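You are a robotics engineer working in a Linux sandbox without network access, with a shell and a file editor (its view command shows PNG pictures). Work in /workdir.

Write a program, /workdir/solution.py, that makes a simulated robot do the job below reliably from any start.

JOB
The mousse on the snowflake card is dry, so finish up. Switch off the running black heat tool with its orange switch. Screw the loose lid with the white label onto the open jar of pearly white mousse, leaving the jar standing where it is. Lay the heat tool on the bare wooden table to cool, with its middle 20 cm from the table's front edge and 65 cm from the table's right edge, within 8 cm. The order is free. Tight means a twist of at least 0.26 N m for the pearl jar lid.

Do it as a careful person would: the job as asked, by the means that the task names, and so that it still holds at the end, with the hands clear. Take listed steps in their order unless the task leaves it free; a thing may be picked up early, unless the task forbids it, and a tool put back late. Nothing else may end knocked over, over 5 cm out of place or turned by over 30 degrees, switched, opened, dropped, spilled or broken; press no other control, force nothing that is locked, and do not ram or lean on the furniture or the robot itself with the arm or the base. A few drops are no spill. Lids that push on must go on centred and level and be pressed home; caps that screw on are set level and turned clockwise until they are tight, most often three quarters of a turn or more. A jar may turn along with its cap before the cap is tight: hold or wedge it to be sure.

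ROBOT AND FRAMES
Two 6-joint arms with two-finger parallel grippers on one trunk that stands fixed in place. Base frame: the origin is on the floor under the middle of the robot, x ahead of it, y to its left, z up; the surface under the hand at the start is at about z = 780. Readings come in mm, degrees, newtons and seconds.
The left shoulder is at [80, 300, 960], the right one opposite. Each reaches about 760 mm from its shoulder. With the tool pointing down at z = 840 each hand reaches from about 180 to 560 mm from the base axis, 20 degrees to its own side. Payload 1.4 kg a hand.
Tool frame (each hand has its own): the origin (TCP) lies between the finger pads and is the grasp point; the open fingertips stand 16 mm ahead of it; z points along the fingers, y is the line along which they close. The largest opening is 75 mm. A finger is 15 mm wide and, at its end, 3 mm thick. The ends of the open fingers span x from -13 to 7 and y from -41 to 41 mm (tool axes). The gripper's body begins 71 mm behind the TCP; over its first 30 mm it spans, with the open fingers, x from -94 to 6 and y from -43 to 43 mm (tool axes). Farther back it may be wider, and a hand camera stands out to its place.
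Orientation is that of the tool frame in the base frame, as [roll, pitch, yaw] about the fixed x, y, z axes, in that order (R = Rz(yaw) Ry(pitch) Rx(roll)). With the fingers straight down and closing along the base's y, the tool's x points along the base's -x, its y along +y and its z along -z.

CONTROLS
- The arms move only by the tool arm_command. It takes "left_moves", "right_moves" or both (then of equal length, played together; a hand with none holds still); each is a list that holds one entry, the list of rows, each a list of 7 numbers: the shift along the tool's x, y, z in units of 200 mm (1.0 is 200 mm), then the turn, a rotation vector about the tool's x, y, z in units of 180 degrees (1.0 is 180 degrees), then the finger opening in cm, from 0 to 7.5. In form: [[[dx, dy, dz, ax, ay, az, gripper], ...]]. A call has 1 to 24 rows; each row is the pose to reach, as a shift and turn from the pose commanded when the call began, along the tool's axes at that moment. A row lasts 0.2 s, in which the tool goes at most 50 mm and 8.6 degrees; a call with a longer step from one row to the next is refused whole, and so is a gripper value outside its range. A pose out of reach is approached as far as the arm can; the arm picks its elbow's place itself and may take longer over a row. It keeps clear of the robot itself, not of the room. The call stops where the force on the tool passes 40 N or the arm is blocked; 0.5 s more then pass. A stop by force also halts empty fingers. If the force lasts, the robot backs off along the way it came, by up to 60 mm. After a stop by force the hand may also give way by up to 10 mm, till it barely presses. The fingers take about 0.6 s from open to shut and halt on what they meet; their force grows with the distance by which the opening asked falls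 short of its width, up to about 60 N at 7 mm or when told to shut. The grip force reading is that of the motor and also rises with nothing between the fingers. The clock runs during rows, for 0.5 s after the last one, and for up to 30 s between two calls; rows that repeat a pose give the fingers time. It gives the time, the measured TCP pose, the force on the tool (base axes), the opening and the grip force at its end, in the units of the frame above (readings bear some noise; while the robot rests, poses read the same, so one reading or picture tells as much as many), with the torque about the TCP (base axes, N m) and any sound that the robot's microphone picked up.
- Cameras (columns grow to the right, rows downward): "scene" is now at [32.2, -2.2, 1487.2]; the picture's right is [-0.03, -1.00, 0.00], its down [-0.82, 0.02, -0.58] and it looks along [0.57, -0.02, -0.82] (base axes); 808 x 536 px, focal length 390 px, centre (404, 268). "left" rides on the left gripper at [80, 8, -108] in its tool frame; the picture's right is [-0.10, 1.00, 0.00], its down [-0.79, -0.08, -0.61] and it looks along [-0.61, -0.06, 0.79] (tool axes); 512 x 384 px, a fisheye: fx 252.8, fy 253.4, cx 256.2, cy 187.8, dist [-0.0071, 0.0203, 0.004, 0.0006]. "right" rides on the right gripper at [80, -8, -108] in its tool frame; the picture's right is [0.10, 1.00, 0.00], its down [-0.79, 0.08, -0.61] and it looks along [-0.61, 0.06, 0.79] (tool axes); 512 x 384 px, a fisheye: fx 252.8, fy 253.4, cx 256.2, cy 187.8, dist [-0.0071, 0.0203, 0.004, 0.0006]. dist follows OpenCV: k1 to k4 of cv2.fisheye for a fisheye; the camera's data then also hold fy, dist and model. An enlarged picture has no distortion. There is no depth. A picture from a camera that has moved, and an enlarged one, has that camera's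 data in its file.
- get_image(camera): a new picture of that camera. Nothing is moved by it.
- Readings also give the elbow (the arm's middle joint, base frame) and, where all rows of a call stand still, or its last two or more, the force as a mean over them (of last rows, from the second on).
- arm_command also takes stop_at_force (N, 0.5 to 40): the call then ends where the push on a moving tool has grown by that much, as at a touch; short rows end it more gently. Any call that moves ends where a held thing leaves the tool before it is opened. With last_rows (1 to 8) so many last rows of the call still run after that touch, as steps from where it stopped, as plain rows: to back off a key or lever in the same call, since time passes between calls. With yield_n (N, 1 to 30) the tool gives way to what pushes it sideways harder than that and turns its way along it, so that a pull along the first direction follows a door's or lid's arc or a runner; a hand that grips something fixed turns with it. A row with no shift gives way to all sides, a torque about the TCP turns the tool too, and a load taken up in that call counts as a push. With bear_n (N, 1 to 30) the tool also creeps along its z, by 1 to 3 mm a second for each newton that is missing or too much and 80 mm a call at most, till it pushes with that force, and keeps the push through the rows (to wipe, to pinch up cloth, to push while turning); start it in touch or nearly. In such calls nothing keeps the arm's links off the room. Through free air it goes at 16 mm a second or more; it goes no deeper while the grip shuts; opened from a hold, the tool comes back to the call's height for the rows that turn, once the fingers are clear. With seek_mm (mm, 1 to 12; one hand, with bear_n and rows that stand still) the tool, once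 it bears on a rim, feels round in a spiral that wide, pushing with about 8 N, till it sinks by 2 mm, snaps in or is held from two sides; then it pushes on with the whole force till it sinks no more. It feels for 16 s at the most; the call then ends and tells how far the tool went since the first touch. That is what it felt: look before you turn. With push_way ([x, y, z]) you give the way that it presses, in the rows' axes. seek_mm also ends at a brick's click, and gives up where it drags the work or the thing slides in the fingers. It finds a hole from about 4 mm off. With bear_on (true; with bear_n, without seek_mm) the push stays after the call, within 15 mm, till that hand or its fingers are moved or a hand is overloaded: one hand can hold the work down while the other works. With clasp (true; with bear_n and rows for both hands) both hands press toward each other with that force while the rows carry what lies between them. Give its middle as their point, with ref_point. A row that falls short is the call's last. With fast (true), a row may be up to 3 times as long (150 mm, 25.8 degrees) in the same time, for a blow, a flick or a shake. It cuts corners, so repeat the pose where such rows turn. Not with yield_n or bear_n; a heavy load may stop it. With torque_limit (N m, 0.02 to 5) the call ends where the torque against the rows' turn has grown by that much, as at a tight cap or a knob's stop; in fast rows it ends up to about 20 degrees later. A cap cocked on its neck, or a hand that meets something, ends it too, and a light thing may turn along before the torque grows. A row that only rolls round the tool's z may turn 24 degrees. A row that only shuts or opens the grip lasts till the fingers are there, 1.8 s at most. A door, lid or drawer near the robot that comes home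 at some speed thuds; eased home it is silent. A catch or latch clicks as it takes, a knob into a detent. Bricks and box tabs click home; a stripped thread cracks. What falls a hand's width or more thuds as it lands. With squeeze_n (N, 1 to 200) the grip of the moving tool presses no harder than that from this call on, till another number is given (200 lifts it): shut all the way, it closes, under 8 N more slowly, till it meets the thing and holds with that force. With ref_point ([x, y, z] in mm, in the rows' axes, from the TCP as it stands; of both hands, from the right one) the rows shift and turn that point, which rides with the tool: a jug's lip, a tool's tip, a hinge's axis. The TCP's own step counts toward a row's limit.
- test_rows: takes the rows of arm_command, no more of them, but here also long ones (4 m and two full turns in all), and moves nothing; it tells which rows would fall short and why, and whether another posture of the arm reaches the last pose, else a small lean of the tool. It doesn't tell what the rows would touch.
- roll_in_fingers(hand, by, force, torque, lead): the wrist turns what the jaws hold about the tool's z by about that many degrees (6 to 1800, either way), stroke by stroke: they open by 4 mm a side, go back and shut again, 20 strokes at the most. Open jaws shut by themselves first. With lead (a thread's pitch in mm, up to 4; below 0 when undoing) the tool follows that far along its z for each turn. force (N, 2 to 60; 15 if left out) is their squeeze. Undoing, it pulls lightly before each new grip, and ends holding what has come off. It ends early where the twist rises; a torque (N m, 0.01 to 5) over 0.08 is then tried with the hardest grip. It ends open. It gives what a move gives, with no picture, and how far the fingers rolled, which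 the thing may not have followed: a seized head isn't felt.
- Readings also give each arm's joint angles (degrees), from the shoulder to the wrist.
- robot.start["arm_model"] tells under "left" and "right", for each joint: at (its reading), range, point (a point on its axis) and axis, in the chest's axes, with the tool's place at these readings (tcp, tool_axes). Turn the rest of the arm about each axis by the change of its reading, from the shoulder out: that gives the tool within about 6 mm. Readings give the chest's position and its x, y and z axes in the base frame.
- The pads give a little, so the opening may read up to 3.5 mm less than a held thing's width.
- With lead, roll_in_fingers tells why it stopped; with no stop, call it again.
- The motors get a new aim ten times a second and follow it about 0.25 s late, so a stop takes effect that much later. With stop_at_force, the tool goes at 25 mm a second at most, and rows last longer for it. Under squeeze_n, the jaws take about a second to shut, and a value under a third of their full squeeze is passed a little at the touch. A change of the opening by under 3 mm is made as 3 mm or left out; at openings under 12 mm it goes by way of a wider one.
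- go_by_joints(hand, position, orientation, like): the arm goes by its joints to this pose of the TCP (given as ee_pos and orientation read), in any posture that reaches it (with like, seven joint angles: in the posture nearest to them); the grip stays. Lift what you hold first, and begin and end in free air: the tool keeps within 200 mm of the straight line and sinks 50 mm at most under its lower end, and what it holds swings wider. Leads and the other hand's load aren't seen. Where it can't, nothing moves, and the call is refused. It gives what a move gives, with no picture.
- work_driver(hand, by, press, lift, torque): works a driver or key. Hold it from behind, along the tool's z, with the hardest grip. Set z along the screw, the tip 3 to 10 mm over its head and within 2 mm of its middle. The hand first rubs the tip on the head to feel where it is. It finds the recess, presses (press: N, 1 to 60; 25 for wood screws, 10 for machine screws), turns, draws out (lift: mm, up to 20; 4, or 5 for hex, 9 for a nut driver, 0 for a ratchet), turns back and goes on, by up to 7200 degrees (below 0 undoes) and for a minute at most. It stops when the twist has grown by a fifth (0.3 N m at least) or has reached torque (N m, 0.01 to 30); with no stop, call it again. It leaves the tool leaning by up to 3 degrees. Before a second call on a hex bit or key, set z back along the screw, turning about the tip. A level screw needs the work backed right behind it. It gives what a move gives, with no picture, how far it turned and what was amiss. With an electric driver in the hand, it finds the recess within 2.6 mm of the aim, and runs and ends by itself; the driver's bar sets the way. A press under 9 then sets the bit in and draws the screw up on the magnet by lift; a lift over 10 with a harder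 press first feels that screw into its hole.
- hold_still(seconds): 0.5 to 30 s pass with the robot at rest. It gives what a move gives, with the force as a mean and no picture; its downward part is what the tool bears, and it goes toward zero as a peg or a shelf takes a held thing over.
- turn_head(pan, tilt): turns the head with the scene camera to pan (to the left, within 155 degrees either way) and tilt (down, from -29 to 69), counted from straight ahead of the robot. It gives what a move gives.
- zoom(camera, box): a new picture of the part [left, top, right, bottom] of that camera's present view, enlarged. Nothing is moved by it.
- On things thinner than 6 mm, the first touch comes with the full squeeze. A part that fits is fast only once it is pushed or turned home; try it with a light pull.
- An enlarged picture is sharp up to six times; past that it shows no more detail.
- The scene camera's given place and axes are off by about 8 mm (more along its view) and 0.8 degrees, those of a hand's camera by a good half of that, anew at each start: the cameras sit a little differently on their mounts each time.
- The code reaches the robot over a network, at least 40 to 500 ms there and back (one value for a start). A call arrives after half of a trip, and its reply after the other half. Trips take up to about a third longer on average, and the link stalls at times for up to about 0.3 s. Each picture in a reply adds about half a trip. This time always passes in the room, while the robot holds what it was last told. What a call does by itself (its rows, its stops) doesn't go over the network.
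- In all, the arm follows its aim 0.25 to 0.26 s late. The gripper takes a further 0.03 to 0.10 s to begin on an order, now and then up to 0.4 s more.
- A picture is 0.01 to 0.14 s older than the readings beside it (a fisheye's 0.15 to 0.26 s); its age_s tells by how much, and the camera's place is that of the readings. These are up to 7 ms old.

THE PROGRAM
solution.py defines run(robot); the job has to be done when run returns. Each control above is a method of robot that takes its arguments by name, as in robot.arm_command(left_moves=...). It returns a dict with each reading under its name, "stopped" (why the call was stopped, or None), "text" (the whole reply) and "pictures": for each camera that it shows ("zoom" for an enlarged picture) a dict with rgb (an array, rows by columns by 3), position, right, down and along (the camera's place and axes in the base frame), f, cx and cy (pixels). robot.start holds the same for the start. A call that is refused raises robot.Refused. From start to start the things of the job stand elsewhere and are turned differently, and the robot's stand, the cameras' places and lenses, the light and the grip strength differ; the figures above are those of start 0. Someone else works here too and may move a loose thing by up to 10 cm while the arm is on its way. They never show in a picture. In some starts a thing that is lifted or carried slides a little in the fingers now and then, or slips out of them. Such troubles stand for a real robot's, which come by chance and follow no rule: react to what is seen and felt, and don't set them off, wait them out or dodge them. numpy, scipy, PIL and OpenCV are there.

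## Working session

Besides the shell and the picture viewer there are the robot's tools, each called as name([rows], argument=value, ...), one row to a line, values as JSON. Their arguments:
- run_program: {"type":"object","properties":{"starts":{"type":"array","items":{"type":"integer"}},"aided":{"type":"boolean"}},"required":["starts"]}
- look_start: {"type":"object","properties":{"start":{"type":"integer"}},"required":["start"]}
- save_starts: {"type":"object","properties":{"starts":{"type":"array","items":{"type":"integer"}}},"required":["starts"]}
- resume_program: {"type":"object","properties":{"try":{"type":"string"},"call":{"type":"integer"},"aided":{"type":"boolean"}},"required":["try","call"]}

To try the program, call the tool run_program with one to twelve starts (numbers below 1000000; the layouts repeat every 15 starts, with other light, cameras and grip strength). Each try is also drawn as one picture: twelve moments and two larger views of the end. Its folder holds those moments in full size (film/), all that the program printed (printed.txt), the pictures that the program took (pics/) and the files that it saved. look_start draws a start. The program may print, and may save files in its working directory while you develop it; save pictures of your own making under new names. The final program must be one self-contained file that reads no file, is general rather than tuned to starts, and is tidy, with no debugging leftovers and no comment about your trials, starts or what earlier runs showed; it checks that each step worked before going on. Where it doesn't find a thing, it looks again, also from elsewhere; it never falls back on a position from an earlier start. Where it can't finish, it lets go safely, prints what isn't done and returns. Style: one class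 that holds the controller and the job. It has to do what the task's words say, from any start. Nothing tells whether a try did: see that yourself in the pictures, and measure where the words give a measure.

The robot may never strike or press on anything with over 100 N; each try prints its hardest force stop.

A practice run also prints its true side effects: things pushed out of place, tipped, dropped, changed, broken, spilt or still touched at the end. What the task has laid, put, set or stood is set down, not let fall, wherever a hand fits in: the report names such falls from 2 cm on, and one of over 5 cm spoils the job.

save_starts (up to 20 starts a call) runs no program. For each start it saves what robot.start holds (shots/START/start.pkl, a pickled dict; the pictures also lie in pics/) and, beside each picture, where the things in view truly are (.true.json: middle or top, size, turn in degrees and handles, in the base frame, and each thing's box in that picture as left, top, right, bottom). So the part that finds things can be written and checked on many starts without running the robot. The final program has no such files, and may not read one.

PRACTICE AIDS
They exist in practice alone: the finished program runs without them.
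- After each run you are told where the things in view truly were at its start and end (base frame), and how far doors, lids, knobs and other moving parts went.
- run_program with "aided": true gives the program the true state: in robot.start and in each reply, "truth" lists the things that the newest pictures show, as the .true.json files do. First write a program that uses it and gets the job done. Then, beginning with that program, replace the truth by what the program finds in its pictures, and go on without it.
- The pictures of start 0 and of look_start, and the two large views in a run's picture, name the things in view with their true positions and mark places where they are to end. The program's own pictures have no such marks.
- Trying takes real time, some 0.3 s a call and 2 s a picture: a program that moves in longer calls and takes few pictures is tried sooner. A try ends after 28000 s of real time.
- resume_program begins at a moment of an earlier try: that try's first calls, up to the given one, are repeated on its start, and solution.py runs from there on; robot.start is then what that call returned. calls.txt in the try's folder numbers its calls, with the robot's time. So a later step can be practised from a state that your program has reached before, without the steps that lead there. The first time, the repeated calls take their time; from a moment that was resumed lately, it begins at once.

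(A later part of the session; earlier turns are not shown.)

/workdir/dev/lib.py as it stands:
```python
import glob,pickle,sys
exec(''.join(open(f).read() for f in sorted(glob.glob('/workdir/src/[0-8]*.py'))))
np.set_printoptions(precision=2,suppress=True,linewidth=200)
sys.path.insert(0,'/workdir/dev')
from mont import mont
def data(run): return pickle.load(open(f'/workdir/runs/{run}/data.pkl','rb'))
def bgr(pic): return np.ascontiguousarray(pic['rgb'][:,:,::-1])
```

```bash
cd /workdir && grep -n "" runs/017_start6/log.txt | sed -n '25,140p' | cut -c1-200
```

```text
25:grip r t 97.0 [ 395.  -235.   874.6] F [-0.  -0.2 -2. ] T [ 0. -2. -1.] w 74.9 tool [398, -203, 806] 77.0 2 stand [445, -202, 804] 0.0  
26:    lid [387.1 158.3 791.4] [-0.2 -0.5] rel [36.8 -0.6 80.4]
27:    lid [386.9 157.5 791.9] [-0.3 -0.5] rel [28.3 -1.  30.2]
28:    lid [386.2 157.7 792.6] [-0.3 -0.5] rel [19.7  0.3  1. ]
29:grip l t 134.5 [385.7 155.8 798.3] F [ 3.4 -2.  -0. ] T [4. 1. 1.] w 71.6 lid [388, 160, 787] -91.0 0 jar [439, 72, 795] 179.0 0 
30:    lid [385.8 157.9 792.7] [-0.3 -0.2] rel [-0.8  0.2  5.9]
31:    offset [17.6 50.7 21.4] true [15.  51.  21.2] held [-0.8  0.   5.6] [-12.2   0.2]
32:    offset [-2.1  1.2 27.6] true [-3.   1.  27.2] held [-0.9  0.2  5.8] [-12.2   0.1]
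33:    offset [ 0.9 -0.6 27.1] true [ 1.  -1.  26.2] held [-0.9  0.1  5.8] [-12.2   0.1]
34:    offset [ 0.1 -0.4 26. ] true [ 0.   0.  24.2] held [-0.8  0.2  5.9] [-12.2   0.2]
35:lose_jar/set_lid_on/press_lid/bear l t 157.9 [436.3  66.  820.3] F [-2.2  1.7  7.2] T [-18. -12.  -3.] w 71.6 lid [439, 71, 810] -99.0 0 jar [439, 71, 795] 179.0 0 
36:   sunk to [-0.  -0.5 -7.3]
37:/screw_lid/turn_lid/press_lid/bear l t 160.5 [433.5  67.7 814.7] F [-2.9  1.7 25.9] T [-32. -67.  -4.] w 71.6 lid [440, 71, 810] -98.0 1 jar [439, 71, 795] 179.0 1 
38:/screw_lid/turn_lid/press_lid/bear l t 162.6 [432.   69.1 810.2] F [-2.6  1.1 33.4] T [-50. -99.  12.] w 71.6 lid [440, 71, 810] -112.0 1 jar [440, 71, 795] 179.0 1 
39:/screw_lid/turn_lid/press_lid/bear l t 164.7 [432.2  69.5 809.9] F [-1.   0.3 36.5] T [ -49. -107.   11.] w 71.6 lid [440, 71, 810] -126.0 1 jar [440, 71, 796] 179.0 1 
40:/screw_lid/turn_lid/press_lid/bear l t 166.8 [432.1  70.  809.7] F [-3.3  1.6 35.1] T [ -55. -104.   10.] w 71.6 lid [440, 71, 810] -139.0 1 jar [440, 71, 796] 178.0 1 
41:/screw_lid/turn_lid/press_lid/bear l t 168.9 [432.5  71.  809.4] F [-3.6  2.1 33.9] T [-73. -90.  13.] w 71.6 lid [440, 71, 809] -153.0 1 jar [440, 71, 796] 178.0 1 
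42:/screw_lid/turn_lid/press_lid/bear l t 171.1 [431.8  70.8 808.6] F [ 0.3  0.1 35.9] T [-29. -40.  11.] w 71.6 lid [440, 72, 809] -167.0 0 jar [440, 72, 795] 178.0 0 
43:/screw_lid/turn_lid/press_lid/bear l t 173.2 [432.8  71.6 808.7] F [ 0.7 -1.1 35.8] T [  9. -25.  12.] w 71.6 lid [440, 72, 808] 179.0 0 jar [440, 72, 795] 178.0 0 
44:/screw_lid/turn_lid/press_lid/bear l t 175.3 [433.4  72.  808.6] F [ 1.1 -2.5 35.3] T [ 18. -25.   8.] w 71.6 lid [440, 72, 808] 165.0 0 jar [440, 72, 795] 178.0 0 
45:/screw_lid/turn_lid/press_lid/bear l t 177.4 [433.7  72.  808.4] F [-2.   0.2 34.4] T [  0. -45.   9.] w 71.6 lid [440, 72, 808] 150.0 0 jar [440, 72, 795] 178.0 0 
46:/screw_lid/turn_lid/press_lid/bear l t 179.6 [434.6  71.8 808. ] F [-0.3 -2.5 36. ] T [  1. -54.  12.] w 71.6 lid [440, 72, 808] 136.0 0 jar [440, 72, 795] 178.0 0 
47:/screw_lid/turn_lid/press_lid/bear l t 181.7 [434.9  71.9 808. ] F [-3.  -1.2 34.5] T [ -5. -62.   9.] w 71.6 lid [440, 72, 808] 122.0 0 jar [440, 72, 795] 178.0 0 
48:/screw_lid/turn_lid/press_lid/bear l t 183.8 [435.1  71.6 807.9] F [-5.2  0.2 34. ] T [ -24. -111.    6.] w 71.6 lid [440, 72, 808] 107.0 0 jar [440, 72, 795] 178.0 0 
49:/screw_lid/turn_lid/press_lid/bear l t 185.9 [435.6  71.7 807.7] F [-6.4  0.9 34.9] T [ -42. -109.    9.] w 71.6 lid [440, 72, 808] 93.0 0 jar [440, 72, 795] 177.0 0 
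50:/screw_lid/turn_lid/press_lid/bear l t 188.0 [437.7  72.8 807.6] F [-6.1  1.5 35.8] T [-74. -99.   9.] w 71.6 lid [442, 74, 808] 79.0 1 jar [442, 74, 795] 173.0 1 
51:/screw_lid/turn_lid/press_lid/bear l t 190.2 [439.4  74.1 807.8] F [-7.   1.5 34.9] T [-79. -92.   5.] w 71.6 lid [444, 76, 808] 65.0 1 jar [443, 76, 796] 170.0 1 
52:/screw_lid/turn_lid/press_lid/bear l t 192.3 [442.4  75.4 807.7] F [-5.4  1.6 35. ] T [-89. -77.   7.] w 71.6 lid [446, 78, 808] 52.0 2 jar [446, 78, 796] 164.0 1 
53:/screw_lid/turn_lid/press_lid/bear l t 194.8 [447.9  72.8 819.2] F [-5.4  3.3  2.7] T [ -5. -11.  -1.] w 71.6 lid [446, 78, 808] 52.0 2 jar [446, 78, 796] 164.0 2 
54:grip l t 196.9 [448.1  72.6 820.3] F [-0.7  0.3  0. ] T [ 0.  2. -1.] w 74.9 lid [447, 78, 807] 52.0 0 jar [447, 78, 795] 164.0 0 
55:    lid [440.9  76.2 813.2] [-0.3 -0.3] rel [24.6  3.8 32.2]
56:    lid [441.   77.1 813.8] [-0.5 -0.3] rel [19.2  0.4  1.9]
57:grip l t 223.9 [441.7  73.3 819.7] F [0.7 0.2 0.5] T [-6. 10.  0.] w 71.3 lid [444, 79, 807] 49.0 0 jar [444, 79, 795] 162.0 0 
58:    lid [442.   74.5 813.6] [-0.5 -0.2] rel [0.1 0.  6.2]
59:/screw_lid/turn_lid/press_lid/bear l t 227.1 [438.6  76.  813.4] F [-2.3  1.  25.5] T [-18. -30.  -1.] w 71.3 lid [444, 79, 807] 49.0 0 jar [444, 79, 795] 162.0 0 
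60:/screw_lid/turn_lid/press_lid/bear l t 229.2 [436.4  76.2 808.1] F [-3.3  2.  32.5] T [-49. -98.  11.] w 71.3 lid [444, 79, 807] 36.0 0 jar [444, 79, 795] 162.0 0 
61:/screw_lid/turn_lid/press_lid/bear l t 231.3 [436.2  76.3 807.5] F [ 0.   0.2 36.6] T [ -62. -107.   13.] w 71.3 lid [444, 79, 807] 22.0 0 jar [444, 79, 795] 162.0 0 
62:/screw_lid/turn_lid/press_lid/bear l t 233.4 [436.4  76.5 807.6] F [-1.8  1.7 35.3] T [-73. -96.  11.] w 71.3 lid [445, 79, 807] 9.0 0 jar [445, 79, 795] 162.0 0 
63:/screw_lid/turn_lid/press_lid/bear l t 235.5 [437.9  77.4 807.5] F [ 0.4  0.3 35.2] T [-78. -86.  19.] w 71.3 lid [446, 79, 807] -4.0 0 jar [446, 79, 795] 159.0 0 
64:/screw_lid/turn_lid/press_lid/bear l t 237.6 [439.1  78.5 807.6] F [-1.8  1.9 34.7] T [-81. -78.  16.] w 71.3 lid [447, 80, 807] -7.0 0 jar [447, 80, 795] 156.0 0 
65:/screw_lid/turn_lid/press_lid/bear l t 239.7 [441.1  79.8 807.4] F [-0.4  0.9 35.6] T [-40. -37.  33.] w 71.3 lid [449, 82, 806] -19.0 0 jar [449, 82, 795] 153.0 0 
66:/screw_lid/turn_lid/press_lid/bear l t 241.9 [441.4  80.1 807.5] F [-1.   0.7 34.5] T [-24. -30.  33.] w 71.3 lid [449, 82, 806] -22.0 0 jar [449, 82, 795] 152.0 0 
67:/screw_lid/turn_lid/press_lid/bear l t 244.0 [441.6  80.3 807.3] F [-2.9  1.2 35.1] T [-20. -34.  43.] w 71.3 lid [449, 82, 806] -24.0 0 jar [449, 82, 795] 152.0 0 
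68:/screw_lid/turn_lid/press_lid/bear l t 246.1 [441.8  80.1 807.5] F [-0.2  0.6 35.4] T [-22. -23.  47.] w 71.3 lid [449, 82, 806] -25.0 0 jar [449, 82, 795] 151.0 0 
69:/screw_lid/turn_lid/press_lid/bear l t 248.6 [447.5  76.6 818.8] F [-1.7  2.   2.6] T [-7. -5. -6.] w 71.3 lid [449, 81, 807] -23.0 0 jar [449, 81, 795] 154.0 0 
70:grip l t 249.9 [446.4  77.2 816.6] F [-0.2  0.9  2.1] T [ 0.  0. -8.] w 74.9 lid [449, 81, 806] -23.0 0 jar [449, 81, 795] 154.0 0 
71:The job is done.
```

```bash
cd /workdir && grep -n -i "lean" dev/*.py | cut -c1-220; cat dev/e6.py | head -50; ls; ls runs/011_start8 runs/011_start8/pics | head -60
```

```text
dev/e3.py:22:    for lean in range(15, 50, 2):
dev/e3.py:23:        if all(j.reaches(h, sw+[0,0,dz], pointing(45, lean)) for dz in (10,60)): break
dev/e3.py:24:    print('lean', lean)
dev/e3.py:25:    R = pointing(45, lean); a = np.array([1,1,0])/2**.5
dev/e5.py:14:        R=level(n)@pointing(yaw,LID_LEAN); out=level(n)@turn(Z,yaw)@X
dev/e6.py:9:        R=level(n)@pointing(yaw,LID_LEAN); out=level(n)@turn(Z,yaw)@X
dev/e6.py:25:        R=level(n)@pointing(yaw,LID_LEAN); out=level(n)@turn(Z,yaw)@X
dev/e7.py:7:        R=levelled(n)@pointing(yaw,LID_LEAN); out=levelled(n)@turn(Z,yaw)@X
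dev/e7.py:25:        R=levelled(n)@pointing(yaw,LID_LEAN); out=levelled(n)@turn(Z,yaw)@X
dev/e7.py:54:    aim=j.joints(h)+j.slack[h]; p,Rs=j.pose(h); Rs=levelled(n)@pointing(yaw,LID_LEAN); c=rim+n*7; rep('0')
def level(n):
    return Rotation.align_vectors([n],[Z])[0].as_matrix()
def run(robot):
    j = Dev(robot); h='left'
    lid, jar = (j.T(n) for n in ('pearl jar lid','pearl mousse jar'))
    j.calibrate(h)
    yaw=heading(lid-[60,300,0]); top=np.r_[lid[:2],793.5]; n=Z
    def goto(back,up,**k):
        R=level(n)@pointing(yaw,LID_LEAN); out=level(n)@turn(Z,yaw)@X
        j.settle(h, top+n*up+out*back-R@PAD, R, **k)
    def look(tag):
        nonlocal top,n
        pic=j.keep(tag,j.hand_zoom(h,top,58)); f=find_label(pic,top)
        if f is None: print(tag,'none'); return
        top,n=f; p,R=j.pose(h); fr=level(n)@turn(Z,yaw)
        print(tag,top,np.degrees(n[:2]),'pad rel',(p+R@PAD-top)@fr, 'truth', j.T('pearl jar lid'), j.truth['pearl jar lid']['yaw'], j.truth['pearl jar lid']['tilt'])
    goto(22,30,within=3); look('a')
    goto(22,-4.5,within=1.5); look('c')
    goto(0,-4.5,within=1.5,pace=4); look('e')
    j.set_grip(h,0,squeeze_n=45)
    p,R=j.pose(h); j.move(h,p+[0,0,55],R,pace=10); top=top+j.pose(h)[0]-p; look('g')
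    p,R=j.pose(h); held=(top-p)@R; up=n@R
    rim=jar+[0,0,15]; yaw=heading(jar-[60,300,0])+105
    def carry(back,gap,**k):
        R=level(n)@pointing(yaw,LID_LEAN); out=level(n)@turn(Z,yaw)@X
        j.settle(h, rim+n*(gap+LID_HEIGHT)+out*back-R@held, R, **k)
    carry(38,32,within=3)
    rim=find_rim(j.keep('j1',j.hand_zoom(h,rim,58)),rim,n); print('rim',rim)
    for gap in (32,):
        carry(0,gap,within=1.5)
        p,R=j.pose(h); top=p+R@held; look('h')
        pic=j.keep('j2',j.hand_zoom(h,rim,58)); eye=pic['position']; bottom=top-n*LID_HEIGHT
        def shown(P):
            Q=eye+(P-eye)*(((bottom-eye)@n)/((P-eye)@n))[...,None]
            return np.linalg.norm(Q-bottom,axis=-1)>LID_RADIUS+3
        r2=find_rim(pic,rim,n,shown); print('rim2',r2, 'lid-rim',top-r2,'true',j.T('pearl jar lid')+[0,0,6.5]-j.T('pearl mousse jar')-[0,0,15])
        if gap==32: rim=r2
    carry(0,4,within=1); j.show(h); print('true',j.T('pearl jar lid')-j.T('pearl mousse jar'))
    def tr(): 
        L,J=j.truth['pearl jar lid'],j.truth['pearl mousse jar']; print('     lid',L['centre'],L['yaw'],L['tilt'],'jar',J['centre'],J['yaw'],J['tilt'])
    p,R=j.pose(h)
    j.send(h,[(np.zeros(3),np.zeros(3))]*12,bear_n=6,push_way=(-n@R).tolist()); j.show(h,'bear'); tr()
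    for k in range(7):
        p,R=j.pose(h)
        j.send(h,[(np.zeros(3),-n@R*7.5*i) for i in range(1,5)],bear_n=10,push_way=(-n@R).tolist(),ref_point=held.tolist(),torque_limit=.5); j.show(h,'turn'); tr()
    j.keep('end',j.zoom('scene',rim,80))
    j.dump()
__pycache__
dev
pics
runs
shots
solution.py
src
start0
runs/011_start8:
calls.txt
data.pkl
film
film.png
pics
printed.txt
solution.py

runs/011_start8/pics:
000_left.json
000_left.png
000_right.json
000_right.png
000_scene.json
000_scene.png
005_scene.json
005_scene.png
006_zoom.json
006_zoom.png
008_zoom.json
008_zoom.png
017_zoom.json
017_zoom.png
021_zoom.json
021_zoom.png
024_zoom.json
024_zoom.png
028_zoom.json
028_zoom.png
030_zoom.json
030_zoom.png
032_zoom.json
032_zoom.png
039_scene.json
039_scene.png
040_zoom.json
040_zoom.png
047_zoom.json
047_zoom.png
049_zoom.json
049_zoom.png
055_zoom.json
055_zoom.png
059_zoom.json
059_zoom.png
061_zoom.json
061_zoom.png
064_zoom.json
064_zoom.png
072_scene.json
072_scene.png
073_zoom.json
073_zoom.png
078_zoom.json
078_zoom.png
081_zoom.json
081_zoom.png
084_zoom.json
084_zoom.png
```

View /workdir/runs/017_start6/film.png

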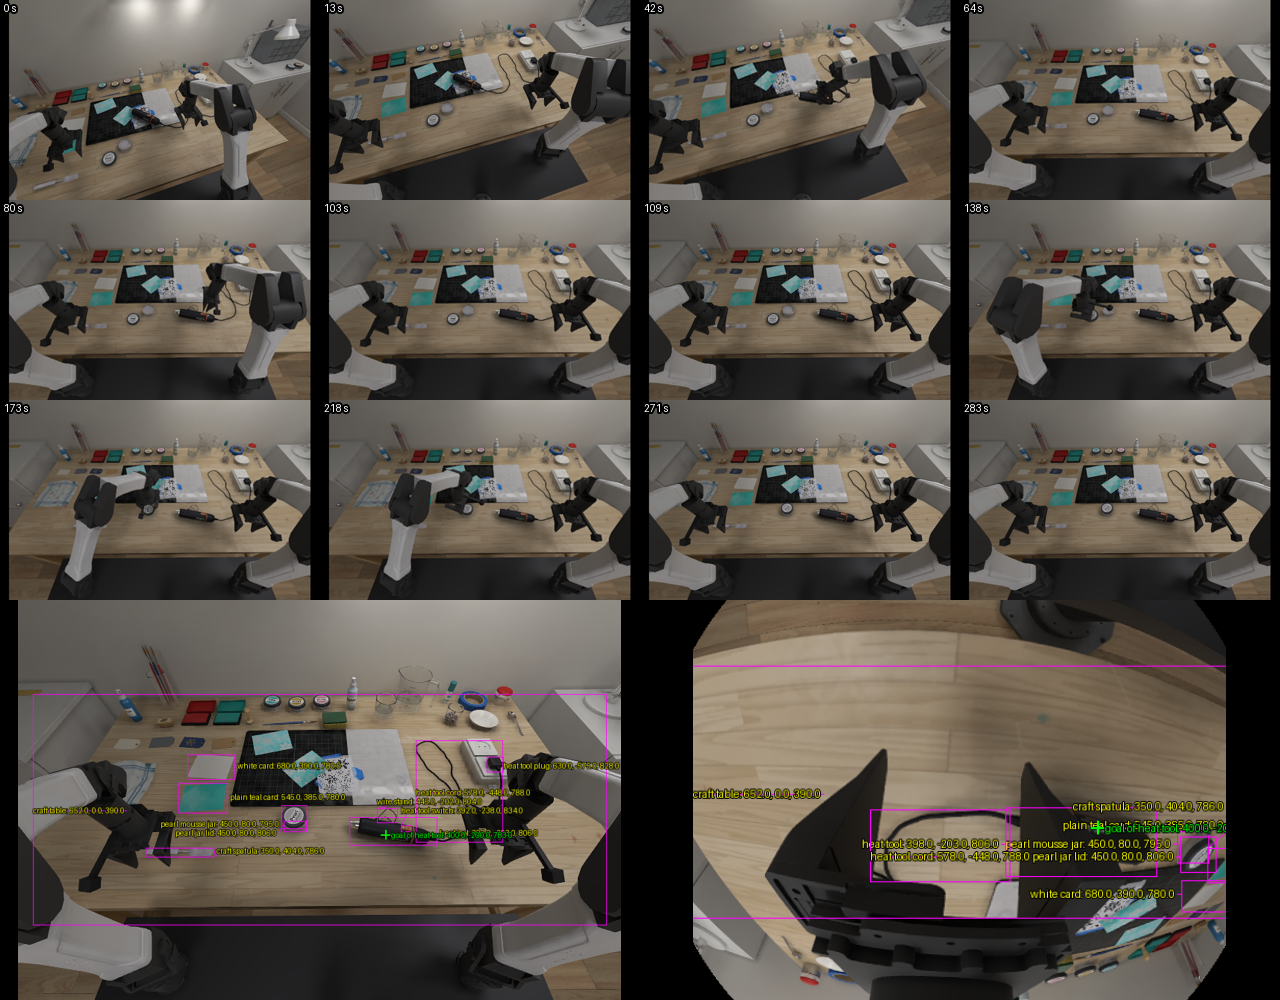

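```bash
cd /workdir && cat dev/mont.py && python3 - <<'E'
import sys; sys.path.insert(0,'dev')
from lib import *
D=data('017_start6')
for i,d in enumerate(D): print(i,d['tag'],end='; ')
ims=[bgr(d['pic']) for d in D if d['tag'] in('look_at_lid','look_at_mouth')]
ims=[cv2.resize(i,(380,380)) for i in ims][:12]
while len(ims)%4: ims.append(ims[0]*0)
cv2.imwrite('/tmp/m.png',np.vstack([np.hstack(ims[i:i+4]) for i in range(0,len(ims),4)]))
E
```

```text
import sys,cv2,numpy as np
def mont(files,out,cols=2,w=808,label=True):
    ims=[]
    for f in files:
        im=cv2.imread(f) if isinstance(f,str) else f
        h=int(im.shape[0]*w/im.shape[1]); im=cv2.resize(im,(w,h),interpolation=cv2.INTER_CUBIC if w>im.shape[1] else cv2.INTER_AREA)
        if label and isinstance(f,str): cv2.putText(im,'/'.join(f.split('/')[-3:]).replace('/pics',''),(4,14),0,0.45,(0,255,255),1)
        ims.append(im)
    H=max(i.shape[0] for i in ims)
    ims=[np.vstack([i,np.zeros((H-i.shape[0],w,3),np.uint8)]) for i in ims]
    while len(ims)%cols: ims.append(ims[0]*0)
    cv2.imwrite(out,np.vstack([np.hstack(ims[i:i+cols]) for i in range(0,len(ims),cols)]))
if __name__=='__main__':
    mont(sys.argv[4:],sys.argv[1],int(sys.argv[2]),int(sys.argv[3]))
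0 head-45; 1 head0; 2 spot; 3 head-15; 4 calibrate; 5 look_at_heat_tool; 6 look_at_heat_tool; 7 head0; 8 spot; 9 head0; 10 spot; 11 look_at_heat_tool; 12 look_at_heat_tool; 13 look_at_heat_tool; 14 look_at_heat_tool; 15 head0; 16 spot; 17 head0; 18 spot; 19 head0; 20 spot; 21 calibrate; 22 look_at_lid; 23 look_at_lid; 24 look_at_lid; 25 look_at_lid; 26 look_at_mouth; 27 look_at_mouth; 28 look_at_mouth; 29 look_at_mouth; 30 look_at_lid; 31 look_at_lid; 32 look_at_lid; 33 head0; 34 spot; 35 spot; 36 head0; 37 spot; 38 head0; 39 spot; 40 head0; 41 spot; 42 spot; 
```

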